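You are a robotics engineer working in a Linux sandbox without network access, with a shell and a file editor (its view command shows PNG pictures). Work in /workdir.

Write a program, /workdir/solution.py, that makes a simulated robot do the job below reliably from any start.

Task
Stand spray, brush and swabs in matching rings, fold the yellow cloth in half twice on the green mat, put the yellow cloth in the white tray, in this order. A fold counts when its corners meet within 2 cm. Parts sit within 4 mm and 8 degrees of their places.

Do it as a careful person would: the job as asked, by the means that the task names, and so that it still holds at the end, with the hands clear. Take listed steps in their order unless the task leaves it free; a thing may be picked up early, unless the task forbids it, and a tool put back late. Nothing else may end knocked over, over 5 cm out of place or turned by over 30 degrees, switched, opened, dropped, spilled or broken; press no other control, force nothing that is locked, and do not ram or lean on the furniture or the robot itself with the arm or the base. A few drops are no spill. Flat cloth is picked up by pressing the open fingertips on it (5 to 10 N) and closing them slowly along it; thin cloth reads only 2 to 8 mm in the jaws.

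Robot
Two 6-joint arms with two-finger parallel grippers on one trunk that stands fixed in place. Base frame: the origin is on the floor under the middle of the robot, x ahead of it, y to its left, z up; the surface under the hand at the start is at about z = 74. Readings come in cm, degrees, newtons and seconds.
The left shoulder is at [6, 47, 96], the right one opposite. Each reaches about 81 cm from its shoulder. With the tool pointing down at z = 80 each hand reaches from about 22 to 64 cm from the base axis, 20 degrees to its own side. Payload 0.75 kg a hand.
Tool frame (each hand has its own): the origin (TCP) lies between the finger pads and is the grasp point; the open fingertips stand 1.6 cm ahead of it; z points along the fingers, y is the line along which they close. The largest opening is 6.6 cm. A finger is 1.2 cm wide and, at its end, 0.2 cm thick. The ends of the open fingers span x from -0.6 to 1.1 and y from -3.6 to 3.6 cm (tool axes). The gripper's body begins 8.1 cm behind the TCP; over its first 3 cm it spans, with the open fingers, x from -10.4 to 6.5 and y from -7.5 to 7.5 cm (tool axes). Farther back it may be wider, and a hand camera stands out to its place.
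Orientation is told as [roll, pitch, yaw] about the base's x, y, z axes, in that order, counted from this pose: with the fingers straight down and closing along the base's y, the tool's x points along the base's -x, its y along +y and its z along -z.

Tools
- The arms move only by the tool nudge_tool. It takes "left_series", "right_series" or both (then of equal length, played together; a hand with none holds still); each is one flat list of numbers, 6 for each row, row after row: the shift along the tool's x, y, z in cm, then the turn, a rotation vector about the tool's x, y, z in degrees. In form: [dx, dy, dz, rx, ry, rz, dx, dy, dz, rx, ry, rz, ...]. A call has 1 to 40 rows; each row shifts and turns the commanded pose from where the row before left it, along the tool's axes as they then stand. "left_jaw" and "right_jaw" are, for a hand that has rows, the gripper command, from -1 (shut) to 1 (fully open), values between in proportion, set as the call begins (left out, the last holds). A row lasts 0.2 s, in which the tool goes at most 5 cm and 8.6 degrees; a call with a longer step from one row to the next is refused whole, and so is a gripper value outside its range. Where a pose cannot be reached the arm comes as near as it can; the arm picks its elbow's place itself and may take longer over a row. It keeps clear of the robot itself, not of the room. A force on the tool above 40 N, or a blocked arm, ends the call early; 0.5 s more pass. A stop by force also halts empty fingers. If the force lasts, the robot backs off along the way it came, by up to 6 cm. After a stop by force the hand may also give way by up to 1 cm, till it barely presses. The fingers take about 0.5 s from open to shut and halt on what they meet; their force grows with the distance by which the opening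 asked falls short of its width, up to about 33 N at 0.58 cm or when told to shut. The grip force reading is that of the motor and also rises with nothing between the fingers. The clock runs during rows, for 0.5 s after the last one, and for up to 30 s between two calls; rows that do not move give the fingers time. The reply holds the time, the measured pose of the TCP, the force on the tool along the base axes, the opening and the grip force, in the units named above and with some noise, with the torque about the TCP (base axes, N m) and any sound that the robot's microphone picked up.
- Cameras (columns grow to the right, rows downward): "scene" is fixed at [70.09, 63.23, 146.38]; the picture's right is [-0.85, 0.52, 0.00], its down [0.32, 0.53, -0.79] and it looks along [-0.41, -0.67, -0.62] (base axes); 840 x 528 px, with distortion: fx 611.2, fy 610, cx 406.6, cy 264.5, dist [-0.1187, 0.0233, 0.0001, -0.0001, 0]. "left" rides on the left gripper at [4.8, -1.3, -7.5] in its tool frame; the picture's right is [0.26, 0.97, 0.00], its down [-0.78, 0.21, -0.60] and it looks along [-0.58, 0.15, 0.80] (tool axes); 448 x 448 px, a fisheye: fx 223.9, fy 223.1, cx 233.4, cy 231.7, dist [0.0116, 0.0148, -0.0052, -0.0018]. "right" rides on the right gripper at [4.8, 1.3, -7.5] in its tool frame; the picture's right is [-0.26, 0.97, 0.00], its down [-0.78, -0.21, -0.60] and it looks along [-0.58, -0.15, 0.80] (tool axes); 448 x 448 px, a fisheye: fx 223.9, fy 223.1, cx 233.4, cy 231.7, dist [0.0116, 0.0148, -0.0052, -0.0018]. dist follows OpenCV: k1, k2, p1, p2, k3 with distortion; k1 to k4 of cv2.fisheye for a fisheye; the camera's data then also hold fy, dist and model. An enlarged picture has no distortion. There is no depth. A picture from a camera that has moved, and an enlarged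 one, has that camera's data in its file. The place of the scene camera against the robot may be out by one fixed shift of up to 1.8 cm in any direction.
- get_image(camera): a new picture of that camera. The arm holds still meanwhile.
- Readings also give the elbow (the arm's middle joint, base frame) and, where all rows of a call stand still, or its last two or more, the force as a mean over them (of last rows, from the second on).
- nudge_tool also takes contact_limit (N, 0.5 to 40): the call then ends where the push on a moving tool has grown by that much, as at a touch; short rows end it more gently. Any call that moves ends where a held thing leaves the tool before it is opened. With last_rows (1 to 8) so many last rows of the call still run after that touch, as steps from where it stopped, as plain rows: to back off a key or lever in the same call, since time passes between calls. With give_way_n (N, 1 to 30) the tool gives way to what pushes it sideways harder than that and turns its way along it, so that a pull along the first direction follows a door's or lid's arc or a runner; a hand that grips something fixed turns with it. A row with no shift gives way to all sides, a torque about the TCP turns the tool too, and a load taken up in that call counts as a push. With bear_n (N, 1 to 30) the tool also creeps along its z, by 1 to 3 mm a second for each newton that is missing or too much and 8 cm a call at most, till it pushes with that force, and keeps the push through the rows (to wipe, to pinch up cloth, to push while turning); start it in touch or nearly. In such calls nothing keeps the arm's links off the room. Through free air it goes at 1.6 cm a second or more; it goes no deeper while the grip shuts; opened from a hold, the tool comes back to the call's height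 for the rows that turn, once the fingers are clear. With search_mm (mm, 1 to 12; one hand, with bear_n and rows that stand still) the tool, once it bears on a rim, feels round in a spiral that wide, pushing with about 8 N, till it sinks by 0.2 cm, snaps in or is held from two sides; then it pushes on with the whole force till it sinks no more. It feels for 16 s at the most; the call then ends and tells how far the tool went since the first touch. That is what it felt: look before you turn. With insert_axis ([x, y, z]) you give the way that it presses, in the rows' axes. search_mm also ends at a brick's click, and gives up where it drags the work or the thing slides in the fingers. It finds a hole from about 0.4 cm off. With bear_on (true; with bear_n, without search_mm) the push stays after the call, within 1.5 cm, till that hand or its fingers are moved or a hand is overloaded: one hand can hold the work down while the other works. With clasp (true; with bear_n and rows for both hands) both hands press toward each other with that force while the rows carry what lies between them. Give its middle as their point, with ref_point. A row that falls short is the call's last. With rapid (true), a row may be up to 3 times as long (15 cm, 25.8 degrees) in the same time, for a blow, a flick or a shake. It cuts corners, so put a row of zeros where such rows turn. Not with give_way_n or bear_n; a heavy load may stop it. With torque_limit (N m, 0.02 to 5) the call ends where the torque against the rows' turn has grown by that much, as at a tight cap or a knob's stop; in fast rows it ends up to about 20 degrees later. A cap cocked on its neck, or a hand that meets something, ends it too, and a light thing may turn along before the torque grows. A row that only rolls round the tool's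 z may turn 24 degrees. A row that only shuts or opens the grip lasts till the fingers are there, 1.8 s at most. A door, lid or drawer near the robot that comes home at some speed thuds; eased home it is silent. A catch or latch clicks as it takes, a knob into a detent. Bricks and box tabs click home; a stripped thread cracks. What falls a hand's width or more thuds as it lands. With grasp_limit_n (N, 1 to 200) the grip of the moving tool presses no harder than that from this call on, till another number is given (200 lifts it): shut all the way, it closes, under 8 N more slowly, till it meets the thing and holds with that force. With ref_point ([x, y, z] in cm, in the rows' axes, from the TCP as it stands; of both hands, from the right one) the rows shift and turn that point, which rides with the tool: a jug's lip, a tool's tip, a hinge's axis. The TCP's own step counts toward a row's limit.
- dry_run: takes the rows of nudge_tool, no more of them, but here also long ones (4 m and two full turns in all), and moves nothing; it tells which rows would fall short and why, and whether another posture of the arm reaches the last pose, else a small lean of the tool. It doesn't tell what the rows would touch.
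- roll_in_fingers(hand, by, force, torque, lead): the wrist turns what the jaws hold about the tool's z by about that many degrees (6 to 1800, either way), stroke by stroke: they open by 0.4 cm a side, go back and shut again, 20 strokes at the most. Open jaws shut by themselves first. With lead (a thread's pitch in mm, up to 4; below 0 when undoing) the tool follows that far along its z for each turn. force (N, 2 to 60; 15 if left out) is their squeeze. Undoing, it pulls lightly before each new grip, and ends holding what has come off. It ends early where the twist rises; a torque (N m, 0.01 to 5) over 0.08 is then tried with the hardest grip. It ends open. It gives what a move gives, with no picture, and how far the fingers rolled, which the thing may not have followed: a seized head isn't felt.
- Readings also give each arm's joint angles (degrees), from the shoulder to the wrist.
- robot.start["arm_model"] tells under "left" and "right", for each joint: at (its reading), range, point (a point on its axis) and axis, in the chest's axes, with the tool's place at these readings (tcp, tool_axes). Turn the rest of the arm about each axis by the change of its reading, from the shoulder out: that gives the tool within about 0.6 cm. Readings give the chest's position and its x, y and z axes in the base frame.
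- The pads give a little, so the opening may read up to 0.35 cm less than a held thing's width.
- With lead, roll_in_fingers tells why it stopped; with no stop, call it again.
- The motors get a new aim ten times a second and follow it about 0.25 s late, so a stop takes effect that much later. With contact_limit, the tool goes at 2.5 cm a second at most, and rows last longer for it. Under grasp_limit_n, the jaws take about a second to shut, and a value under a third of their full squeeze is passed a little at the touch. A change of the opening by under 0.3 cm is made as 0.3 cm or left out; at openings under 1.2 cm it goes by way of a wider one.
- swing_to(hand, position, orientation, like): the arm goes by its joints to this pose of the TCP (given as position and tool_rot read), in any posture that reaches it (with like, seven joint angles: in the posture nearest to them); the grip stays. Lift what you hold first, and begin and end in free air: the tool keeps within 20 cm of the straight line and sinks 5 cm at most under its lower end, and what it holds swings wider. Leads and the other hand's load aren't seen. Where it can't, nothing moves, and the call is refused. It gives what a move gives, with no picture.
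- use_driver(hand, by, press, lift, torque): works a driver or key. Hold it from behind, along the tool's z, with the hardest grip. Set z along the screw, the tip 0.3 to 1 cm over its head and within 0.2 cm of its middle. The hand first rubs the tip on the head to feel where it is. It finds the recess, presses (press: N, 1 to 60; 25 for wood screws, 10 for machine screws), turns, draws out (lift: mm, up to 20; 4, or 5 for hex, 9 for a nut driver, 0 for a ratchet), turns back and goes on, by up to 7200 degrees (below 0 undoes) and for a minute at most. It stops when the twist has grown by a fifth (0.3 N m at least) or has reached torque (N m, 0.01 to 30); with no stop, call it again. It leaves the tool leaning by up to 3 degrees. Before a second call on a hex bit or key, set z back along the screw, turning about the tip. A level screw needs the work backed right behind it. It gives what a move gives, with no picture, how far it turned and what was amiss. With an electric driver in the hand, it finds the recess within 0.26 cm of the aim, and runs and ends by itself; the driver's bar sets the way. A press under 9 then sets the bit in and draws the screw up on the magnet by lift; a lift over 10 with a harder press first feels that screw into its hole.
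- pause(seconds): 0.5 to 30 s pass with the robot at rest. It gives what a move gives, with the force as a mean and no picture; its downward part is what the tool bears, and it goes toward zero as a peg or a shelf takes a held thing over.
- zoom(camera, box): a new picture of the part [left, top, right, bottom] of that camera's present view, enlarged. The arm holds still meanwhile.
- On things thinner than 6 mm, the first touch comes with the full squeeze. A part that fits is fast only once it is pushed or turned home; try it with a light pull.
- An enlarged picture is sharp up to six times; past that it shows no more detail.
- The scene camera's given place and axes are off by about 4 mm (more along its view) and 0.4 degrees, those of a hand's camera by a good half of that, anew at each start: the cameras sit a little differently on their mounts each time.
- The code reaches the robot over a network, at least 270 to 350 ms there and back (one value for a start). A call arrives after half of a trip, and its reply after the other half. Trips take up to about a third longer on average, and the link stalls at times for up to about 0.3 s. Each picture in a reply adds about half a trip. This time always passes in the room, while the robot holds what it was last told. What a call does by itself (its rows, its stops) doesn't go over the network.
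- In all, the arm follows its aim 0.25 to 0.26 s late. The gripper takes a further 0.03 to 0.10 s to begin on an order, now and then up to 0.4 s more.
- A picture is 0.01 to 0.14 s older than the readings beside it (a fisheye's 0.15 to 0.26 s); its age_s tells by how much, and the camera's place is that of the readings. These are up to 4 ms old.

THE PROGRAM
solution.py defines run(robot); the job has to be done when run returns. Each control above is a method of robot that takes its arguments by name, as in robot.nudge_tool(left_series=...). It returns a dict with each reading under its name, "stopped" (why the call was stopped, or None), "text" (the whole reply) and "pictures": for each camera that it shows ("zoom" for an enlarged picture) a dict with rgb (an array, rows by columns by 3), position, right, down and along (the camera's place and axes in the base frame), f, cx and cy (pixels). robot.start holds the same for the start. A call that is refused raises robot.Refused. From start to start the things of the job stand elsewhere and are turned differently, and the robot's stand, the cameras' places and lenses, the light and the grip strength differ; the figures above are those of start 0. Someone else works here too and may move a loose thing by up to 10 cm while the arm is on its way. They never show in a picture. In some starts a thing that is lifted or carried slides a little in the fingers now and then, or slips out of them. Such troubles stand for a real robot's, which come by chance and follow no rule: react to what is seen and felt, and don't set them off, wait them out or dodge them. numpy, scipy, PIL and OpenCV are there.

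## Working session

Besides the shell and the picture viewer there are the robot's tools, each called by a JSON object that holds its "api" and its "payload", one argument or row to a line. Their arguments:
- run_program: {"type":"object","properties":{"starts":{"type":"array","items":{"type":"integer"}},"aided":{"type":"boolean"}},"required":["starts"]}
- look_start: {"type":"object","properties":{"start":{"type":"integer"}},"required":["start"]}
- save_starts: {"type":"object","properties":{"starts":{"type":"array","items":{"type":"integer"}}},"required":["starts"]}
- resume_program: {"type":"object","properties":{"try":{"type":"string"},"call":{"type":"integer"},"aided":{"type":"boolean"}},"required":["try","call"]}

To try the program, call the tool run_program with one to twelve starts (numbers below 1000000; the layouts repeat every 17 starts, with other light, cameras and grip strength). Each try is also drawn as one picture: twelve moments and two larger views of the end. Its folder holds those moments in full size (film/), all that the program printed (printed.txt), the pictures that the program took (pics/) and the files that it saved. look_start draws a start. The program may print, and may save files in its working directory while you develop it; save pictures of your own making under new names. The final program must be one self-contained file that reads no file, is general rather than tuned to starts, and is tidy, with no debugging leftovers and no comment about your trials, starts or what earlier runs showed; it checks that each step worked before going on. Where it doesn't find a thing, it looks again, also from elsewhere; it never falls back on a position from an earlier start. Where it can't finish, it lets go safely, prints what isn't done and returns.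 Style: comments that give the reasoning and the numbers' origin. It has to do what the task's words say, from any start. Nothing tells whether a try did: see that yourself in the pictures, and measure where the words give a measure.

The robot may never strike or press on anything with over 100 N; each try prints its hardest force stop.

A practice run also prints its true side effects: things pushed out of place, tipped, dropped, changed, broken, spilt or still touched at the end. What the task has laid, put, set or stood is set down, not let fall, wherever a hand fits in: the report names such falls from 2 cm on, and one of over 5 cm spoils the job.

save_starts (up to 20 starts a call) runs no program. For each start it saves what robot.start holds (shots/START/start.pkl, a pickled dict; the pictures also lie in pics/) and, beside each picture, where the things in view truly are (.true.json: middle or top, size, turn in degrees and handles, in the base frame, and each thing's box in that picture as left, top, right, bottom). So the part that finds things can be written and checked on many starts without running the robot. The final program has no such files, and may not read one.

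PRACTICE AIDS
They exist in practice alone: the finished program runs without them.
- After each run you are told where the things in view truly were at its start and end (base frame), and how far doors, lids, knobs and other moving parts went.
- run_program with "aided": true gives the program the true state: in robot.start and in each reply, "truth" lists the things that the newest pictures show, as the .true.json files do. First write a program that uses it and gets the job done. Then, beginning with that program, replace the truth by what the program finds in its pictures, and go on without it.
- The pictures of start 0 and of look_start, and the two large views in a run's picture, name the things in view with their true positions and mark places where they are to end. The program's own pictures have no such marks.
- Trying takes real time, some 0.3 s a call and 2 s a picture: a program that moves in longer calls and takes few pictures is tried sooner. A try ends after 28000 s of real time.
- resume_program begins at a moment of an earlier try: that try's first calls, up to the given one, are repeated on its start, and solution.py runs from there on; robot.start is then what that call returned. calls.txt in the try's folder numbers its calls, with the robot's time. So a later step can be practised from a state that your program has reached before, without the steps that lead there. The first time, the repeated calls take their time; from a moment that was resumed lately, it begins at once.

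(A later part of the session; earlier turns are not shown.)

```bash
cd /workdir/src; cat c_mat.py d_solids.py e_bench.py
```

```text
# ---------------------------------------------------------------- the mat as a landmark

def border(view, matches, weights):
    """The border of one colour's area to a fraction of a pixel: pixels, outward normals, colours within and beyond.

    The weights on red, green and blue make a measure that is high on that colour and low on its neighbours.
    """
    area = matches(cv2.GaussianBlur(view.rgb, (0, 0), 1.0)).astype(np.uint8)
    area = cv2.morphologyEx(area, cv2.MORPH_OPEN, np.ones((3, 3), np.uint8))
    contours = [c[:, 0] for c in cv2.findContours(area, cv2.RETR_LIST, cv2.CHAIN_APPROX_NONE)[0] if len(c) > 30]
    pixels = np.concatenate(contours + [np.zeros((1, 2))])[::2]
    soft = cv2.GaussianBlur(area.astype(np.float32), (0, 0), 2)
    normals = -unit(view.sample(np.dstack([cv2.Sobel(soft, -1, 1, 0), cv2.Sobel(soft, -1, 0, 1)]), pixels))
    steps = np.linspace(-2.5, 3.5, 13)
    profile = view.sample(view.smooth, pixels[:, None] + steps[:, None] * normals[:, None])
    # The edge lies where the measure has fallen half way: the area under its normalised profile.
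    chroma = profile @ weights
    high, low = chroma[:, :2].mean(1), chroma[:, -2:].mean(1)
    share = np.clip((chroma - low[:, None]) / np.maximum(high - low, 1)[:, None], 0, 1)
    offset = steps[0] + (share[:, 1:] + share[:, :-1]).sum(1) * (steps[1] - steps[0]) / 2
    keep = (high - low > 0.55 * high) & ((pixels > 5) & (pixels < view.size - 6)).all(1)
    return ((pixels + offset[:, None] * normals)[keep], normals[keep],
            profile[keep, :2].mean(1), profile[keep, -2:].mean(1))


def mat_border(view):
    """Where the green meets the grey table. A darker neighbour is a finger or an arm in front of the mat."""
    pixels, normals, within, beyond = border(view, is_green, np.array([-1.0, 1.0, 0.0]))
    keep = (beyond.max(1) > 0.7 * within.max(1)) & (hsv(beyond)[1] < 0.25)
    return pixels[keep], normals[keep]


def on_level(view, pixels, normals, z):
    """Border pixels and their normals, laid on a level."""
    points = view.on_level(pixels, z)
    return points, unit(np.cross(UP, view.on_level(pixels + normals[:, ::-1] * [-1, 1], z) - points))


class Mat:
    def __init__(self, middle, yaw):
        self.middle, self.yaw = at_height(middle, MAT_TOP), yaw

    def outline(self):
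        steps = np.arange(-MAT_SIZE / 2, MAT_SIZE / 2, 0.1)[:, None]
        normals = [heading(self.yaw + 90 * k) for k in range(4)]
        points = [self.middle + n * MAT_SIZE / 2 + steps * np.cross(UP, n) for n in normals]
        return np.concatenate(points), np.repeat(normals, len(steps), 0)

    def holds(self, points, margin=0.0):
        local = (points - self.middle) @ turn(UP * self.yaw)
        return np.abs(local[..., :2]).max(-1) < MAT_SIZE / 2 + margin


def find_mat(view):
    """The square of the mat's size on which most of the green border lies, or None."""
    points, normals = on_level(view, *mat_border(view), MAT_TOP)
    near = length(points[:, :2]) < 110   # no farther than the arms could work
    points, normals = points[near], normals[near]
    best, most = None, 60
    for yaw in np.arange(-45, 45, 0.5):
        middle, support = np.zeros(3), []
        for axis in (heading(yaw), heading(yaw + 90)):
            facing = normals @ axis
            votes = (points @ axis - np.sign(facing) * MAT_SIZE / 2)[np.abs(facing) > 0.95]
            if len(votes) < 15:
                break
            # Opposite edges may disagree by 1 cm, as the camera's given height is off by up to 2 cm.
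            apart = np.abs(votes[:, None] - votes)
            agree = votes[apart[np.argmax((apart < 1.5).sum(1))] < 1.5]
            middle += axis * agree.mean()
            support.append(np.exp(-(apart / 0.3) ** 2).sum() ** 0.5)
        if len(support) == 2 and sum(support) > most:
            best, most = Mat(middle, yaw), sum(support)
    return best


def register(view, mat, about, spread):
    """The shift and turn (about a point) that lay the mat's border in a view on its known outline.

    spread: how far the camera may be off, in cm and degrees. Also returns the number of points that fit.
    """
    pixels, normals = mat_border(view)
    rays, outward = view.rays(pixels), view.rays(pixels + normals)
    rays, outward = rays[rays[:, 2] < -0.15], outward[rays[:, 2] < -0.15]
    if len(rays) < 30:
        return np.zeros(3), np.eye(3), 0
    points, lines = mat.outline()
    tree, prior, error = cKDTree(points), np.diag(np.repeat(spread, 3) ** -2.0), np.zeros(6)
    # Each round trusts only points within so many pixels of their line: wide first, then narrow.
    for scale in (25, 15, 10, 6, 4, 2.5, 1.5, 1, 1, 1):
        rotation = turn(error[3:])
        arm = rotation @ (view.eye - about)
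        eye, ray, beside = about + arm + error[:3], rays @ rotation.T, outward @ rotation.T
        slant = np.maximum(-ray[:, 2], 0.03)
        apart, nearest = tree.query(eye + ray * ((eye[2] - MAT_TOP) / slant)[:, None])
        sight, normal = points[nearest] - eye, lines[nearest]
        # The miss is the ray's angle to the plane through the eye and the outline's tangent.
        plane = unit(np.cross(np.cross(UP, normal), sight))
        plane *= np.sign((plane * normal).sum(1))[:, None]
        distance = length(sight)[:, None]
        miss = (plane * ray).sum(1) * view.f[0]
        slopes = view.f[0] * np.c_[plane / distance, np.radians(np.cross(ray, plane) + np.cross(arm, plane) / distance)]
        same_side = (unit(beside - ray) * plane).sum(1) > 0.7
        close = apart < 3 * scale * distance[:, 0] / view.f[0] / slant + 0.1
        weights = same_side * close / (1 + (miss / scale) ** 2) ** 2
        weighted = slopes.T * weights / (2 * scale) ** 2
        error -= np.linalg.solve(weighted @ slopes + prior, weighted @ miss + prior @ error)
    return error[:3], turn(error[3:]), int((weights > 0.25).sum())


# ---------------------------------------------------------------- round things and their rings

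class Item:
    """A round thing that goes into the ring of its colour. All sizes are measured on the things."""

    def __init__(self, name, colour, radius, body, crown, height, grip, slot, telltale):
        self.name, self.colour = name, colour
        self.radius, self.body = radius, body       # the coloured cylinder
        self.crown, self.height = crown, height     # radius and top of the cap, bristles or swab heads
        self.grip = grip                            # where the fingers take it, from its foot
        self.slot = slot                            # its ring's place, left of the middle ring
        self.telltale = telltale                    # colour and height of a part that shows well over the ring
        self.bore, self.rim = radius + 0.075, radius + 0.405

    def outline(self, foot, axis, eye):
        """The edges of the coloured cylinder: (colour, points, outward normals)."""
        edge = limb(foot, axis, self.radius, eye)
        bevel = 0.15
        foot_seen = (eye - foot) @ axis < 0
        span = (edge, 360 - edge) if foot_seen else (-edge, edge)
        points, normals = arc(foot + axis * bevel, axis, self.radius - bevel, eye, *span, 18)
        return [(self.colour, *flanks(foot, axis, self.radius, 0.3, self.body - 0.3, eye, 16)),
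                (self.colour, points + bevel * normals, normals)]

    def outline_over_ring(self, foot, eye):
        return [(self.colour, *flanks(foot, UP, self.radius, RING_HEIGHT + 0.6, self.body - 0.2, eye, 12))]

    def ring_outline(self, foot, eye, filled=False):
        """The ring against the tray, and its lit top face against its shaded walls."""
        edge, top = limb(foot, UP, self.rim, eye), foot + UP * RING_HEIGHT
        near = [(self.colour, *flanks(foot, UP, self.rim, 0.3, RING_HEIGHT - 0.3, eye, 7)),
                (self.colour, *arc(foot, UP, self.rim, eye, -edge, edge, 16)),
                ("white", *arc(top, UP, self.rim, eye, -edge, edge, 16))]
        if filled:
            return near + self.outline_over_ring(foot, eye)
        bore, outward = arc(top, UP, self.bore, eye, 0, 350, 36)
        return near + [(self.colour, *arc(top, UP, self.rim, eye, edge, 360 - edge, 16)), ("white", bore, -outward)]

    def surface(self, foot, axis):
        return np.r_[tube(foot, axis, self.radius, 0, self.body), tube(foot, axis, self.crown, self.body, self.height)]


# The grip leaves the fingertips over the ring when the thing is home, and lies over its centre of mass.
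ITEMS = (Item("spray", "blue", 1.6, 7.8, 1.0, 11.2, 6.0, 6.6, ("blue", 7.2)),
         Item("brush", "red", 1.1, 5.3, 0.95, 8.5, 4.9, 0.0, ("black", 7.7)),
         Item("swabs", "black", 1.4, 6.7, 1.25, 8.0, 5.2, -6.2, ("black", 5.8)))
RING_HEIGHT = 3.0
TRAY_FLOOR, TRAY_RIM = TABLE + 0.4, TABLE + 2.4
TRAY_SIZE, WALL, WELL_SIZE = np.array([25.9, 20.6]), 0.33, 19.9
# From the tray's middle, along it and to its left: the middle ring, and the middle of the well for the cloth.
RING_FROM_MIDDLE, WELL_FROM_MIDDLE = np.array([10.1, -0.2, 0]), np.array([-2.7, 0, 0])


def limb(foot, axis, radius, eye):
    """The angle, from the side that faces the eye, at which a cylinder turns out of sight."""
    return np.degrees(np.arccos(min(radius / length(np.cross(eye - foot, axis)), 0.99)))


def spokes(axis, first, angles):
    angles = np.radians(angles)[:, None]
    return np.cos(angles) * first + np.sin(angles) * np.cross(axis, first)


def arc(middle, axis, radius, eye, start, end, count):
    """Points of a circle, with the outward normals of the planes in which the eye sees it there."""
    radial = spokes(axis, across(axis, eye - middle), np.linspace(start, end, count))
    points = middle + radius * radial
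    normals = unit(np.cross(np.cross(axis, radial), points - eye))
    return points, normals * np.sign((normals * radial).sum(1))[:, None]


def flanks(foot, axis, radius, low, high, eye, count):
    edge = limb(foot, axis, radius, eye)
    normals = np.repeat(spokes(axis, across(axis, eye - foot), [-edge, edge]), count, 0)
    return foot + radius * normals + np.tile(np.linspace(low, high, count), 2)[:, None] * axis, normals


def tube(foot, axis, radius, low, high):
    radial = spokes(axis, across(axis, np.array([0.48, 0.6, 0.64])), np.arange(0, 360, 30))
    levels = np.linspace(low, high, int((high - low) / 0.7) + 2)
    return (foot + radius * radial + levels[:, None, None] * axis).reshape(-1, 3)


# Weights on red, green and blue that make the step from a grey ground to each colour about 1, once it is
# divided by the brightness. "white" is for a lit face beside a shaded one.
TINTS = {"blue": np.array([-3.0, 0, 3.0]), "red": np.array([2.2, -2.2, 0]), "black": -np.ones(3), "white": np.ones(3)}


def brightness(colours):
    return colours.sum(-1) + 40   # the 40 keeps the grain of dark pixels down


def tint(colours, colour):
    return -np.log(brightness(colours)) if colour == "black" else colours @ TINTS[colour] / brightness(colours)


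def contrast(views, outline):
    """How well an outline that may be 3 mm off parts its colour from the ground: 0 to about 1."""
    total, count = 0.0, 10.0   # an outline that is hardly seen gets no high mark
    for view in views:
        for colour, points, normals in outline(view.eye):
            if colour != "white":
                inside, outside = view.colours(points - 0.35 * normals), view.colours(points + 0.35 * normals)
                step = tint(inside, colour) - tint(outside, colour)
                seen = view.shows(points + 0.35 * normals)
                total += np.clip(step / 0.5, -0.5, 1)[seen].sum()
                count += seen.sum()
    return total / count


def coloured(views, colour, points):
    """Which points show a colour in some view."""
    found = np.zeros(points.shape[:-1], bool)
    for view in views:
        colours = view.colours(points)
        if colour == "black":   # no hue to go by: it is what is much darker than most of the picture
            match = brightness(colours) < 0.58 * np.median(brightness(view.smooth[view.blocked == 0]))
        else:
            match = tint(colours, colour) > 0.5
        found |= match & view.shows(points)
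    return found


def table_grid(middle, half, step):
    steps = np.arange(-half, half + 1e-6, step)
    return at_height(middle, TABLE) + np.stack(np.meshgrid(steps, steps, [0.0]), -1).reshape(-1, 3)


def nearest_edges(view, colour, points, normals, reach):
    """How far along its normal each point's edge lies, whether there is one, and the picture's grain in cm."""
    pixel = length(points - view.eye).mean() / view.f[0]
    half, span = max(1.2 * pixel, reach / 8), max(reach, 2.5 * pixel)
    offsets = np.linspace(-span, span, 25)
    inside, outside = (view.colours(points[:, None] + (offsets + side * half)[:, None] * normals[:, None])
                       for side in (-1, 1))
    # From afar only a step toward the right colour counts. Close by, any sharp step does: gloss washes
    # the colour out at a cylinder's sides, and a thing in its ring has the same colour on both.
    steps = (inside - outside) @ TINTS[colour] if reach > 0.2 else 2.5 * length(inside - outside)
    steps /= brightness(inside.mean(1))[:, None]
    peak = np.argmax(steps * (1 - 0.35 * (offsets / span) ** 2), 1)
    height = steps[np.arange(len(points)), peak]
    mass = np.clip(steps - 0.6 * height[:, None], 0, None) + 1e-9
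    mass *= np.abs(offsets - offsets[peak][:, None]) < 1.5 * half
    return mass @ offsets / mass.sum(1), (height > 0.1) & (peak > 0) & (peak < 24), pixel


def fit_edges(views, outline, spread, reach=1.0):
    """Least squares fit of outline(x, view) to the edges in some views, from x = 0 give or take `spread`.

    Returns x and the share of the visible outline that then lies on an edge.
    """
    x, prior = np.zeros(len(spread)), np.diag(np.array(spread, float) ** -2)
    for limit in np.r_[np.geomspace(reach, 0.15, 5), 0.1, 0.1]:
        slopes, misses, weights, fits = [], [], [], []
        for view in views:
            varied = [outline(x + 1e-3 * step, view) for step in np.eye(len(x))]
            for part, (colour, points, normals) in enumerate(outline(x, view)):
                miss, found, pixel = nearest_edges(view, colour, points, normals, limit)
                seen = view.shows(points)
                noise = np.hypot(0.8 * pixel, 0.015)
                scale = max(limit / 4, noise)
                slopes.append(np.stack([((other[part][1] - points) * normals).sum(1) / 1e-3 for other in varied], 1))
                misses.append(miss)
                weights.append((found & seen) / (1 + (miss / scale) ** 2) ** 2 / noise ** 2)
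                fits.append((found & (np.abs(miss) < 1.5 * scale))[seen])
                LOG.edges(view, points, seen, found & (np.abs(miss) < 1.5 * scale), limit == reach and part == 0 and view is views[0])  # dbg
        slopes, misses, weights, fits = map(np.concatenate, (slopes, misses, weights, fits))
        x = x + np.linalg.solve(slopes.T * weights @ slopes + prior, slopes.T @ (weights * misses) - prior @ x)
< truncated lines 279-280 >
...ax(len(fits), 20)


def fit_item(views, item, foot, axis, spread, lean, reach=1.0):
    """An item's foot and axis near a guess, and how well they fit. It leans about the place of the grip."""
    first = across(axis, np.array([0.48, 0.6, 0.64]))
    sideways = np.array([first, np.cross(axis, first)])

    def place(x):
        leant = unit(axis + np.radians(x[3:]) @ sideways)
        return foot + x[:3] + item.grip * (axis - leant), leant

    x, fit = fit_edges(views, lambda x, view: item.outline(*place(x), view.eye), [*spread, lean, lean], reach)
    return *place(x), fit


class Tray:
    """The tray, placed by the foot of its middle ring and the bearing from its well to its rings."""

    def __init__(self, foot, yaw, filled):
        self.foot, self.yaw, self.filled = foot, yaw, filled   # filled: the items that stand in it
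        self.middle = foot - turn(UP * yaw) @ RING_FROM_MIDDLE
        self.well = self.middle + turn(UP * yaw) @ WELL_FROM_MIDDLE

    def ring(self, item):
        return self.foot + heading(self.yaw + 90) * item.slot

    def holds(self, points, margin=0.0):
        local = (points - self.middle) @ turn(UP * self.yaw)
        return (np.abs(local[..., :2]) < TRAY_SIZE / 2 + margin).all(-1)

    def solids(self):
        return ([tube(self.ring(item), UP, item.rim, 2, RING_HEIGHT) for item in ITEMS]
                + [item.surface(self.ring(item), UP) for item in self.filled])

    def walls(self):
        """Both edges of the walls' tops, which are lit even where the rings stand in deep shade."""
        (long, wide), points, normals = (TRAY_SIZE - WALL) / 2, [], []
        divider = WELL_FROM_MIDDLE[0] + (WELL_SIZE + WALL) / 2
        for angle, distance, half in ((0, long, wide), (0, divider, wide), (180, long, wide),
                                      (90, wide, long), (270, wide, long)):
            normal = heading(self.yaw + angle)
            line = np.outer(np.linspace(1 - half, half - 1, 14), np.cross(UP, normal))
            for side in (1, -1):
                points.append(at_height(self.middle, TRAY_RIM) + normal * (distance + side * WALL / 2) + line)
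                normals.append(np.tile(normal * side, (14, 1)))
        return "white", np.concatenate(points), np.concatenate(normals)

    def outline(self, eye):
        return [part for item in ITEMS for part in item.ring_outline(self.ring(item), eye, item in self.filled)]

    def fitted(self, view, about, tilt):
        """The tray as a hand's camera shows it near this guess, and how well it fits.

        It lies flat on the table, so what it seems to float or slant is the hand's own error: the shift and
        turn about a point that take this error out are returned too. `tilt` is the first guess of that turn.
        """
        def varied(x):
            tray = Tray(self.foot + [x[0], x[1], 0], self.yaw + x[2], self.filled)
            return tray, UP * x[3], turn([*(tilt + x[4:]), 0])

        def outline(x, view):
            tray, shift, rotation = varied(x)
            return [(colour, about + (points - about - shift) @ rotation, normals)
                    for colour, points, normals in tray.outline(view.eye) + [tray.walls()]]

        x, fit = fit_edges([view], outline, [1.0, 1.0, 4.0, 0.4, 1.5, 1.5], 1.0)
        return *varied(x), fit


def find_tray(views, grid, filled):
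    """The tray from its blue and its red ring, which nothing else matches as a pair; or None."""
    def best_rings(item):
        feet = grid + UP * (TRAY_FLOOR - TABLE)
        wall = tube(np.zeros(3), UP, (item.bore + item.rim) / 2, RING_HEIGHT, RING_HEIGHT)[:12]
        feet = feet[coloured(views, item.colour, feet + UP * 2.2)]
        feet = feet[coloured(views, item.colour, feet[:, None] + wall).mean(1) > 0.4]
        marks = [contrast(views, lambda eye: item.ring_outline(foot, eye, item in filled)) for foot in feet]
        return feet[np.argsort(marks)[::-1][:25]]

    blue, red = ITEMS[:2]
    reds, blues = best_rings(red), best_rings(blue)
    trays = [Tray(r, bearing(b - r) - 90, filled) for r in reds for b in blues
             if abs(length(b - r) - blue.slot) < 0.4]
    marks = [contrast(views, tray.outline) for tray in trays]
    P('tray marks', len(reds), len(blues), len(trays), np.max(marks, initial=0))  # dbg
    return trays[np.argmax(marks)] if trays and max(marks) > 0.3 else None


def find_standing(views, item, grid):
    """The best place on the grid for an upright item; None if nothing there looks like it."""
    feet = grid[coloured(views, item.colour, grid + UP * 1.5)]
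    feet = feet[coloured(views, item.colour, feet[:, None] + np.outer([0.3, 3.0, item.body - 0.6], UP)).sum(1) >= 2]
    marks = [contrast(views, lambda eye: item.outline(foot, UP, eye)) for foot in feet]
    return feet[np.argmax(marks)] if marks and max(marks) > 0.3 else None


# ---------------------------------------------------------------- room for the gripper

# Lower and upper corners in the tool frame: the fingers' rail, the wrist, and the housing and the
# camera that stand out on either side (the camera is taken on both sides of the middle).
GRIPPER_BOXES = np.array([[[-3.2, -7.7, -12.0], [3.2, 7.7, -8.1]], [[-4.0, -4.0, -24.0], [4.0, 4.0, -12.0]],
                          [[-10.8, -2.6, -14.0], [-3.0, 2.6, -8.1]], [[3.0, -2.8, -10.0], [6.5, 2.8, -6.5]]])


def clearance(pose, opening, points):
    """The least distance from the gripper to some points."""
    local = (points - pose[0]) @ pose[1]
    x, y, z = np.abs(local[:, 0]), np.abs(local[:, 1]) - opening / 2, local[:, 2]
    # The wedge of finger_corners, and the bulge on its back near the root.
    half_width, thickness = np.interp(z, [-3.5, TIP], [2.7, 0.6]), np.interp(z, [-5, -3.5, TIP], [4.0, 2.7, 0.3])
    beyond = np.c_[x - half_width, np.maximum(-y, y - thickness), np.maximum(z - TIP, -8.1 - z)]
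    boxes = np.maximum(GRIPPER_BOXES[:, :1] - local, local - GRIPPER_BOXES[:, 1:])
    outside = np.concatenate([beyond[None], boxes])
    return (length(np.maximum(outside, 0)) + np.minimum(outside.max(-1), 0)).min()


def backed(pose, distance):
    return pose[0] - distance * pose[1][:, 2], pose[1]


def raised(pose, height):
    return pose[0] + UP * height, pose[1]


# ---------------------------------------------------------------- what is known of the bench

TRAVEL = TABLE + 16.5   # at this height of the TCP the whole hand clears the standing spray
GOOD_FIT = 0.55         # a right fit has 0.7 and more of its outline on edges, a wrong one under 0.5
# From one posture to the next a hand's error changes by up to 5 degrees, and a fit finds its way over 2.
TILTS = sorted((np.array([x, y]) for x in (0, 3, -3) for y in (0, 2.5, -2.5, 5, -5)), key=length)


class Bench:
    """Where the mat, the tray and the loose items were last seen, and the ways to look for them."""

    def __init__(self, robot):
        self.rig = Rig(robot)
        self.left, self.right = self.rig.hands
        self.mat = self.tray = None
        self.places = {}     # (foot, axis) of each item that isn't in its ring
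        self.filled = []     # the items that are

    def locate(self, hand):
        """Correct a hand's pose by what its camera sees of the mat; returns the corrected view."""
        view, about = self.rig.look(hand), hand.pose[0]
        near, far = (register(view, self.mat, about, spread) for spread in ((0.4, 1.5), (1.0, 4.0)))
        # A large correction needs much of the border to bear it out; 100 points take two sides or more.
        shift, rotation, count = far if far[2] > max(1.15 * near[2], 100) else near
        P('locate', hand.name, shift, turn_vector(rotation), 'FAR' * (count != near[2]), count)  # dbg
        if count < 60:
            return view
        hand.correct(shift, rotation, learn=count > 100)
        return view.moved(shift, rotation, about)

    def survey(self):
        """Find the mat, and calibrate all three cameras on it."""
        scene = self.rig.look()
        self.mat = find_mat(scene)
        if self.mat is None:
            # The arms may hide it: with the hands apart, any of the cameras will do.
            self.rig.move({hand: [(np.array([32, 22 * hand.side, TABLE + 30]), tool_axes(0))] for hand in self.rig.hands})
            scene = self.rig.look()
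            self.mat = find_mat(scene) or find_mat(self.rig.look(self.left)) or find_mat(self.rig.look(self.right))
        if self.mat is None:
            raise Trouble("the green mat was not found")
        self.rig.move({hand: [(self.mat.middle + [-10, 13 * hand.side, 18], tool_axes(0))] for hand in self.rig.hands},
                      step=4.5, hold=1)
        errors = [register(self.rig.look(hand), self.mat, hand.pose[0], (2.0, 5.0)) for hand in self.rig.hands]
        if min(count for _, _, count in errors) < 60:
            raise Trouble("the hands' cameras don't show the green mat")
        # The arms know the base frame better than the scene camera does, so the mat is placed by them.
        common = at_height((errors[0][0] + errors[1][0]) / 2, 0)
        self.mat = Mat(self.mat.middle - common, self.mat.yaw)
        for hand, (shift, rotation, _) in zip(self.rig.hands, errors):
            hand.correct(shift - common, rotation, learn=True)
        P('survey', [e[2] for e in errors], self.left.offsets, self.right.offsets)  # dbg
        self.rig.scene_error = register(scene, self.mat, scene.eye, (2.0, 0.5))[:2]
        P('mat', self.mat.middle, self.mat.yaw, self.left.shift, self.right.shift)  # dbg

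    def parked(self, hand):
        """A pose beside the mat's near corner, out of the other hand's way."""
        return self.mat.middle + [-15, 28 * hand.side, 22], tool_axes(0)

    def park(self, *hands):
        """Take some hands, or both, out of the way."""
        if self.mat:
            self.travel({hand: self.parked(hand) for hand in hands or self.rig.hands}, step=4.0)

    def travel(self, poses, **options):
        """Take hands to poses by way of the travelling height."""
        def path(hand, goal):
            start, end = (hand.within_reach((at_height(pose[0], max(pose[0][2], TRAVEL)), pose[1]))
                          for pose in (hand.pose, goal))
            point, axes = blend(start, end, 0.5)
            # The shorter way round may lead through the end of the last joint; then take the other.
            twists = [wrap(bearing(pose[1][:, 1]) - 90 - bearing(pose[0] - hand.shoulder))
                      for pose in (start, (point, axes), end)]
            if abs(twists[1] - (twists[0] + twists[2]) / 2) > 90:
                axes = axes @ turn(UP * 180)
            return [start, (point, axes), end, goal]

        stopped = self.rig.move({hand: path(hand, goal) for hand, goal in poses.items()}, hold=1, **options)
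        stuck = [hand for hand, goal in poses.items() if length(hand.pose[0] - goal[0]) > 5]
        if stuck and not stopped:
            P('STUCK', [h.name for h in stuck])  # dbg
            for hand in stuck:
                self.rig.unwind(hand, self.parked(hand))
            self.rig.move({hand: path(hand, goal) for hand, goal in poses.items()}, hold=1, **options)

    def overview(self, spot):
        """Views of a spot from the right hand, above and in front of it, and from the scene camera."""
        hand = self.right
        yaw = bearing(spot - hand.shoulder)
        self.travel({hand: (at_height(spot, TABLE + 19) - heading(yaw) * 9, tool_axes(yaw, 25))},
                    jaws={hand: FULL_OPENING}, step=4.0)
        return [self.locate(hand), self.rig.look()]

    def overviews(self, spot):
        """One overview after another: first of a spot, then of the places round it."""
        for offset in ((0, 0), (4, 13), (4, -13), (-14, 8), (-14, -14), (0, 0)):
            yield self.overview(spot + np.r_[offset, 0])

    def work_area(self):
        """The table as far as the right hand reaches."""
        grid = table_grid(self.right.shoulder, 80, 0.4)
        return grid[(length(grid - at_height(self.right.shoulder, TABLE)) < 80) & (grid[:, 0] > 20)]

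    def find_tray(self):
        if not any(self.see_tray(views) for views in self.overviews(self.beyond_tray())):
            raise Trouble("the white tray was not found")

    def see_tray(self, views):
        """Follow the tray in the first view, the right hand's, or else look for it anew in all.

        Tells whether it was seen. If so, the hand's pose and that view are corrected by it.
        """
        def guesses():
            yield self.tray
            yield find_tray(views, self.work_area(), self.filled)

        about, fits = self.right.pose[0], []
        for guess, tilt in ((guess, tilt) for guess in guesses() if guess for tilt in TILTS):
            fits.append(guess.fitted(views[0], about, tilt))
            if fits[-1][-1] > 0.72:
                break
        tray, shift, rotation, fit = max(fits, key=lambda fitted: fitted[-1], default=(None, None, None, 0))
        if tray: P('tray', len(fits), tray.foot[:2], round(tray.yaw, 1), round(fit, 2), 'hand', shift[2].round(2), turn_vector(rotation)[:2].round(1), TRUE('white tray'))  # dbg
        if fit > GOOD_FIT:
            self.tray, views[0] = tray, views[0].moved(shift, rotation, about)
            self.right.correct(shift, rotation)
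        return fit > GOOD_FIT

    def beyond_tray(self):
        """The spot from which the rings and the things behind them show in one picture."""
        self.tray = self.tray or find_tray([self.rig.look()], self.work_area(), self.filled)
        if self.tray is None:
            return self.mat.middle + [8, -MAT_SIZE * 0.8, 0]   # the right arm's own part of the table
        return self.tray.foot + heading(self.tray.yaw) * 8

    def see_items(self, views):
        """Note which items stand in their rings and where the others are; those not seen are forgotten."""
        grid = self.work_area()
        grid = grid[~self.tray.holds(grid, 0.5) & (length(grid - self.tray.foot) < 40)]
        self.places = {}
        # Both views together leave the least doubt, but the two cameras may disagree by more than a thing's radius.
        for some in (views, views[:1]):
            for item in ITEMS:
                foot = None if item in self.filled or item in self.places else find_standing(some, item, grid)
                if foot is not None:
                    foot, _, fit = fit_item(views[:1], item, foot, UP, (1, 1, 0.3), 0.1, 0.8)
                    P('found', item.name, foot, len(some), round(fit, 2), TRUE(NAMES[item.name]))  # dbg
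                    if fit > GOOD_FIT:
                        self.places[item] = foot, UP

    def solids(self, but=None):
        """Points on the rings and on the items, a list for each."""
        return self.tray.solids() + [item.surface(*place) for item, place in self.places.items() if item is not but]

    def obstacles(self, but=None):
        return np.concatenate(self.solids(but))
```

```bash
cd /workdir/src; cat g_cloth.py
```

```text
# ---------------------------------------------------------------- seeing the cloth

LAYER = 0.2   # the cloth's thickness


def level(vector):
    return at_height(vector, 0)


def is_cloth(view, points):
    """Red against blue tells the cloth (0.28 and more) from mat and tray (under 0.05), also in the shade."""
    red, _, blue = np.moveaxis(view.colours(points), -1, 0)
    return (red - blue) / (red + blue + 20) > 0.13


def cloth_outline(views, mat, z):
    """The outline of what is yellow in some view and green in none; None if the mat has no more than a scrap of it."""
    step, half = 0.2, 36
    grid = table_grid(mat.middle, half, step) + UP * (z - TABLE)
    on_mat, side = mat.holds(grid), round(len(grid) ** 0.5)
    yellow, green = np.zeros((2, len(grid)), bool)
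    for view in views:
        colours, shown = view.colours(grid), view.shows(grid)
        hue, found = hsv(colours)[0], is_yellow(colours) & shown
        if (found & on_mat).any():
            # A colour cast can lift the wooden top beside the table to hue 44, but it stays 10 under the cloth.
            yellow |= found & (hue > min(np.median(hue[found & on_mat]) - 9, 46))
        green |= is_green(colours) & shown
    area = (yellow & ~green).reshape(side, side).astype(np.uint8)
    # The rim of that top may pass for yellow too, but only in strips under 2 cm wide.
    area &= cv2.dilate(cv2.morphologyEx(area, cv2.MORPH_OPEN, np.ones((11, 11))), np.ones((7, 7)))
    area = cv2.morphologyEx(area, cv2.MORPH_OPEN, np.ones((3, 3)))
    LOG.image(np.dstack([area * 255, yellow.reshape(side, side) * np.uint8(255), green.reshape(side, side) * np.uint8(100)]).transpose(1, 0, 2)[::-1, ::-1].copy(), 'map')  # dbg
    patches = cv2.connectedComponents(area)[1]
    sizes = np.bincount(patches.ravel(), on_mat & (area.ravel() > 0)) * step ** 2
    if sizes.max() < 80:
        return None
    patch = (patches == np.argmax(sizes)).astype(np.uint8)
    contour = cv2.findContours(patch, cv2.RETR_EXTERNAL, cv2.CHAIN_APPROX_NONE)[0][0]
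    return grid.reshape(side, side, 3)[contour[:, 0, 1], contour[:, 0, 0]]


class Sheet:
    """The cloth as it lies, open or folded: a four-sided figure.

    Its corners are counted from the near left one: near left, near right, far right, far left.
    """

    def __init__(self, outline):
        self.outline = outline
        yaw = (cv2.minAreaRect(outline[:, :2].astype(np.float32))[2] + 45) % 90 - 45
        self.away, self.left = heading(yaw), heading(yaw + 90)
        self.normals = [(a * self.away, b * self.left) for a, b in ((-1, 1), (-1, -1), (1, -1), (1, 1))]
        self.corners = np.array([outline[np.argmax(outline @ (a + b))] for a, b in self.normals])
        self.middle = self.corners.mean(0)
        self.size = np.array([np.ptp(outline @ self.away), np.ptp(outline @ self.left)])

    def rim(self, point, out):
        """Where the outline is crossed, going out from a point."""
        offsets = self.outline - point
        beside = np.abs(offsets @ np.cross(UP, out))
        return point + out * (offsets @ out)[beside < beside.min() + 0.8].max()


def rim_in(view, guess, out, reach):
    """Where the cloth's outline crosses the line through a guess; None if it doesn't show there."""
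    steps = np.arange(-reach, reach, 0.05)
    lines = guess + np.linspace(-1.5, 1.5, 13)[:, None, None] * np.cross(UP, out) + steps[:, None] * out
    ends = np.argmin(is_cloth(view, lines), 1)
    seen = (ends > 0) & view.shows(lines[np.arange(len(ends)), ends] + 0.2 * out)
    return guess + out * np.median(steps[ends[seen]]) if seen.sum() > 2 else None


def outermost(view, guess, out, reach):
    """The point of the cloth near a guess that lies farthest in a direction; None if its end doesn't show."""
    points = table_grid(guess, reach, 0.05) + UP * (guess[2] - TABLE)
    side = round(len(points) ** 0.5)
    cloth = cv2.morphologyEx(is_cloth(view, points).reshape(side, side).astype(np.uint8), cv2.MORPH_OPEN, np.ones((4, 4)))
    if not cloth.any():
        return None
    # The floor beyond the table's edge is reddish too: only the patch that lies farthest inward is the cloth.
    patches = cv2.connectedComponents(cloth)[1].ravel()
    points = points[patches == patches[np.argmin(np.where(patches, points @ out, np.inf))]]
    point = points[np.argmax(points @ out)]
    return point if np.abs(point - guess).max() < reach - 0.15 and view.shows(point + 0.2 * unit(out)) else None


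def tips_error(view, pose):
    """How far the shut fingertips, dark on the cloth, lie aside from where a hand's camera is told they are."""
    aside, ahead = np.arange(-1, 1.01, 0.02), np.arange(1.6, -0.4, -0.02)
    light = view.colours(pose[0] + np.stack(np.broadcast_arrays(ahead, aside[:, None], TIP), -1) @ pose[1].T).sum(-1)
    free = (light > 0.4 * (light.max() + light.min())).sum(1)
    return pose[1][:, 1] * np.clip(aside[free <= free.min() + 5].mean(), -0.5, 0.5)


def edge_marks(view, guess, out, along):
    """A map round a guess, and on it marks over 0 where an edge that faces `out` runs for 2.5 cm up to the point.

    An edge on the layer under it shows as a thin shadow, 5 % darker or more; the nap varies by 2 %.
    """
    steps = np.arange(-7.5, 5, 0.05)
    grid = guess + steps[:, None, None] * out + steps[:, None] * along
    light = np.log(view.colours(grid)[..., :2].sum(-1) + 20)
    cloth = is_cloth(view, grid) & view.shows(grid) & view.shows(grid + 0.5 * (out + along))
    before, earlier = np.roll(light, 4, 0), np.roll(light, 8, 0)
    fall = np.clip(before - light - np.maximum(earlier - before, 0), -0.03, 0.05) * np.roll(cloth, 4, 0)
    # Lines of 50 steps, at slants of up to 16 degrees.
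    lines = [cv2.line(np.zeros((31, 51), np.float32), (48, 15), (0, 15 + rise), 1) for rise in range(-14, 15)]
    marks = np.max([cv2.filter2D(fall.astype(np.float32), -1, line / line.sum(), anchor=(50, 15)) for line in lines], 0)
    marks[:10] = marks[:, :50] = 0   # here the rolls and the lines leave the map
    return grid, marks - 0.028


def top_corner(view, guess, a, b):
    """The corner of the top layer, where edges that face a and b meet within 5 cm of a guess; or None.

    The top layer hides all that lies within its corner. So it is the innermost of the corners whose two edges
    run on inward past all the others; a lower corner that peeps out at one side has an edge that ends at it.
    """
    grid, side = edge_marks(view, guess, a, b)
    lip = edge_marks(view, guess, b, a)[1].T
    marks = np.minimum(side, lip)
    count, labels = cv2.connectedComponents((marks > 0).astype(np.uint8))
    # A true corner's mark reaches 0.02; specks of the nap stay under 0.004.
    corners = [np.average(np.argwhere(labels == k), 0, marks[labels == k]).round().astype(int)
               for k in range(1, count) if marks[labels == k].max() > 0.005]
    if not corners:
        return None
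    row, column = np.min(corners, 0)
    whole = [(i, j) for i, j in corners if min(side[i - 8:i + 9, column].max(), lip[row, j - 8:j + 9].max()) > 0]
    return grid[tuple(min(whole or corners, key=sum))]


# ---------------------------------------------------------------- touching the cloth

def smooth_step(x):
    x = np.clip(x, 0, 1)
    return x * x * (3 - 2 * x)


class Touch:
    """A hand's stance on the cloth: one fingertip on `spot`, the other toward `out` from it.

    A positive roll lowers the outer fingertip. Of the two yaws that close along `out`, the nearer to `yaw`
    is taken. Both tips must touch, so the tool may lean only in the plane of its pads: as near to `lean` as the
    arm allows. `force` is what the fingers are to press with, and `shift` the way that they are to slide.
    """

    def __init__(self, hand, spot, out, yaw, force, roll=0.0, shift=np.zeros(3), lean=0):
        self.hand, self.spot, self.out, self.roll, self.force = hand, spot, out, roll, force
        self.yaw = min((bearing(out) + 90, bearing(out) - 90), key=lambda choice: abs(wrap(choice - yaw)))
        # The soft joints make 8 N from a command some 5 cm under the surface, so that must be in reach too.
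        under = -UP * 0.75 * force
        for self.lean in sorted(range(-40, 41, 2), key=lambda choice: abs(choice - lean)) + [lean]:
            self.axes = self.rolled(roll)
            self.tip = np.array([np.clip(0.06 * self.lean, -0.6, 0.6), 0, TIP])   # leaning, a tip stands on its corner
            self.feasible = all(hand.reaches(self.pose(spot + offset, self.axes))
                                for offset in (UP * 5, under, under + shift))
            if self.feasible:
                break

    def rolled(self, roll, share=0.0):
        """The tool's axes at a roll, with a share of the lean taken out."""
        return turn(np.cross(UP, self.out) * roll) @ tool_axes(self.yaw, self.lean * (1 - share))

    def pose(self, point, axes):
        return point - axes @ self.tip, axes

    def within_reach(self, point, axes):
        return self.hand.within_reach(self.pose(point, axes), self.tip)

    def middle(self, opening):
        """Where the middle between the tips belongs at an opening: the inner one on its spot, neither in the mat."""
        rise, run = opening * np.sin(np.radians(self.roll)), opening * np.cos(np.radians(self.roll))
        return at_height(self.spot + self.out * run / 2, max(self.spot[2], MAT_TOP + rise) - rise / 2)

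    @property
    def point(self):
        """The middle between the fingertips."""
        return self.hand.pose[0] + self.hand.pose[1] @ self.tip

    @property
    def holds(self):
        """Cloth in the jaws reads 0.17 or more, empty jaws read 0."""
        return self.hand.opening > 0.12


def hands_of(touches):
    return [touch.hand for touch in touches]


def jaws_of(touches, opening):
    return {touch.hand: opening for touch in touches}


def bearing_down(touches):
    """The options of a call that presses straight down, however the tools lean."""
    return {"bear_n": touches[0].force, "insert_axis": unit(sum(-UP @ t.hand.pose[1] for t in touches)).round(3).tolist()}


class Fingers:
    """The small movements of which all work on the cloth is made, for one hand or for both at once."""

    def __init__(self, bench):
        self.bench, self.rig = bench, bench.rig

    def hover(self, touches, opening, height=4.5, shut=False):
        """Bring hands over their spots, and let their cameras tell where they truly are."""
        self.bench.travel({t.hand: t.pose(t.middle(opening) + UP * height, t.axes) for t in touches},
                          jaws=jaws_of(touches, 0 if shut else opening))
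        return [self.bench.locate(t.hand) for t in touches]

    def press(self, touches, opening):
        """Set the fingertips down. Where they stop tells the hand's height better than its camera did."""
        self.rig.move({t.hand: [t.pose(t.middle(opening) + UP * height, t.axes) for height in (2.5, -0.2)]
                       for t in touches}, step=0.6, pressing=True, jaws=jaws_of(touches, opening))
        self.rig.stay(hands_of(touches), 7, **bearing_down(touches))
        for t in touches:
            miss = t.point - t.middle(opening)
            P('  touch', t.hand.name, t.lean, miss, LOG.calls[-1][t.hand.name]['F'])  # dbg
            if abs(miss[2]) < 1.2:   # farther off, it isn't the flat cloth that has stopped them
                t.hand.correct(-UP * (miss[2] + 0.07), np.eye(3))   # the cloth gives a little
            t.spot = t.spot + level(miss)
            t.miss = miss @ t.out  # dbg

    def gather(self, touches):
        """Shut slowly while pressing, so that the cloth rises between the fingers."""
        for _ in range(3):   # the call may end early, when the ridge gives way in the jaws
            if not self.rig.stay(hands_of(touches), 14, jaws=jaws_of(touches, 0), grasp_limit_n=7.9,
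                                 **bearing_down(touches)):
                break
        self.rig.stay(hands_of(touches), 3, jaws=jaws_of(touches, 0), grasp_limit_n=200)

    def sweep(self, touches, opening):
        """Shut by small steps while the hands follow, so that the inner fingers stay put."""
        for step in [*np.arange(opening - 0.7, 1.15, -0.7), 0]:   # the gripper takes no finer steps under 1.2
            self.rig.push({t.hand: at_height(t.middle(step) - t.point, (t.middle(step) - t.middle(opening))[2])
                           for t in touches}, 2, jaws=jaws_of(touches, step), grasp_limit_n=200,
                          **bearing_down(touches))
            opening = step
        self.rig.stay(hands_of(touches), 3, jaws=jaws_of(touches, 0))

    def stroke_stance(self, hand, spot, shift):
        """The stance for a stroke that keeps the hand's housing clear of the things in the rings; or None."""
        radial, others = bearing(spot - hand.shoulder), self.bench.obstacles()
        for lean, yaw in product((0, 20, 32), radial + np.array([0, 30, -30, 60, -60, 90, -90])):
            t = Touch(hand, spot, heading(yaw + 90), yaw, 4, shift=shift, lean=lean)
            room = min(clearance(t.pose(point, t.axes), 0, others) for point in (spot, spot + shift))
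            if t.feasible and room > 1.8:
                P('  stroke', hand.name, round(yaw - radial), t.lean, round(room, 1))  # dbg
                return t
        return None

    def drag(self, strokes, z):
        """Slide the top layer with shut fingers, by a (spot, shift) for each hand; the layers under it stay."""
        touches = [self.stroke_stance(hand, at_height(spot, z), shift) for hand, (spot, shift) in strokes.items()]
        touches = [t for t in touches if t]
        if not touches:
            return
        self.hover(touches, 0)
        self.press(touches, 0)
        goals = {t: t.point + strokes[t.hand][1] for t in touches}
        for _ in range(3):   # friction keeps a hand up to 0.5 cm behind its command
            rest = {t.hand: level(goal - t.point) for t, goal in goals.items()}
            most = max(way @ unit(strokes[hand][1]) for hand, way in rest.items())
            if most < 0.15:
                break
            self.rig.push(rest, int(most / 0.5) + 1, **bearing_down(touches))
            P('  dragged', *[(t.point - goals[t])[:2].round(1) for t in touches])  # dbg
        for t in touches:
            t.spot = t.point
        self.lift(touches, 3)

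    def lift(self, touches, height):
        """Pressing has crept the command down by an unknown length, so it is taken back until the tips rise."""
        for _ in range(5):
            for t in touches:
                t.hand.goal = t.hand.read
            self.rig.move({t.hand: [raised(t.hand.pose, max(height, 1.0))] for t in touches}, step=1.0)
            touches = [t for t in touches if t.point[2] < t.spot[2] + height / 3]
            if not touches:
                break

    def follow(self, touches, place, shares, step=1.2):
        """Lead the fingertips along place(touch, share) = (point, axes)."""
        return self.rig.move({t.hand: [t.within_reach(*place(t, share)) for share in shares] for t in touches},
                             step=step, hold=1)

    def shift(self, touches, offset, step=1.0, **options):
        self.rig.move({t.hand: [t.within_reach(t.point + offset, t.hand.pose[1])] for t in touches}, step=step, **options)

    def let_go(self, touches):
        """Open a little, and wide once the tips are over the tray's rim; then feel whether the cloth came along."""
        for _ in range(3):
            for opening, rise in ((2.3, 1.5), (4.5, 4.0)):
                self.rig.stay(hands_of(touches), 3, jaws=jaws_of(touches, opening))
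                self.shift(touches, UP * rise)
            self.rig.stay(hands_of(touches), 4, jaws=jaws_of(touches, 0))
            touches = [t for t in touches if t.holds]
            if not touches:
                return
            P('CLINGS')  # dbg
            self.shift(touches, -UP * 5)
        raise Trouble("the cloth clings to the fingers")

    def put_down(self):
        """Lower any cloth that is still in the fingers, and let go of it."""
        touches = [Touch(hand, hand.pose[0], heading(0), 0, 0) for hand in self.rig.hands if 0.12 < hand.opening < 1.0]
        if touches:
            self.shift(touches, UP * min(TRAY_RIM + 0.5 - min(t.point[2] for t in touches), 0))
            self.let_go(touches)
```

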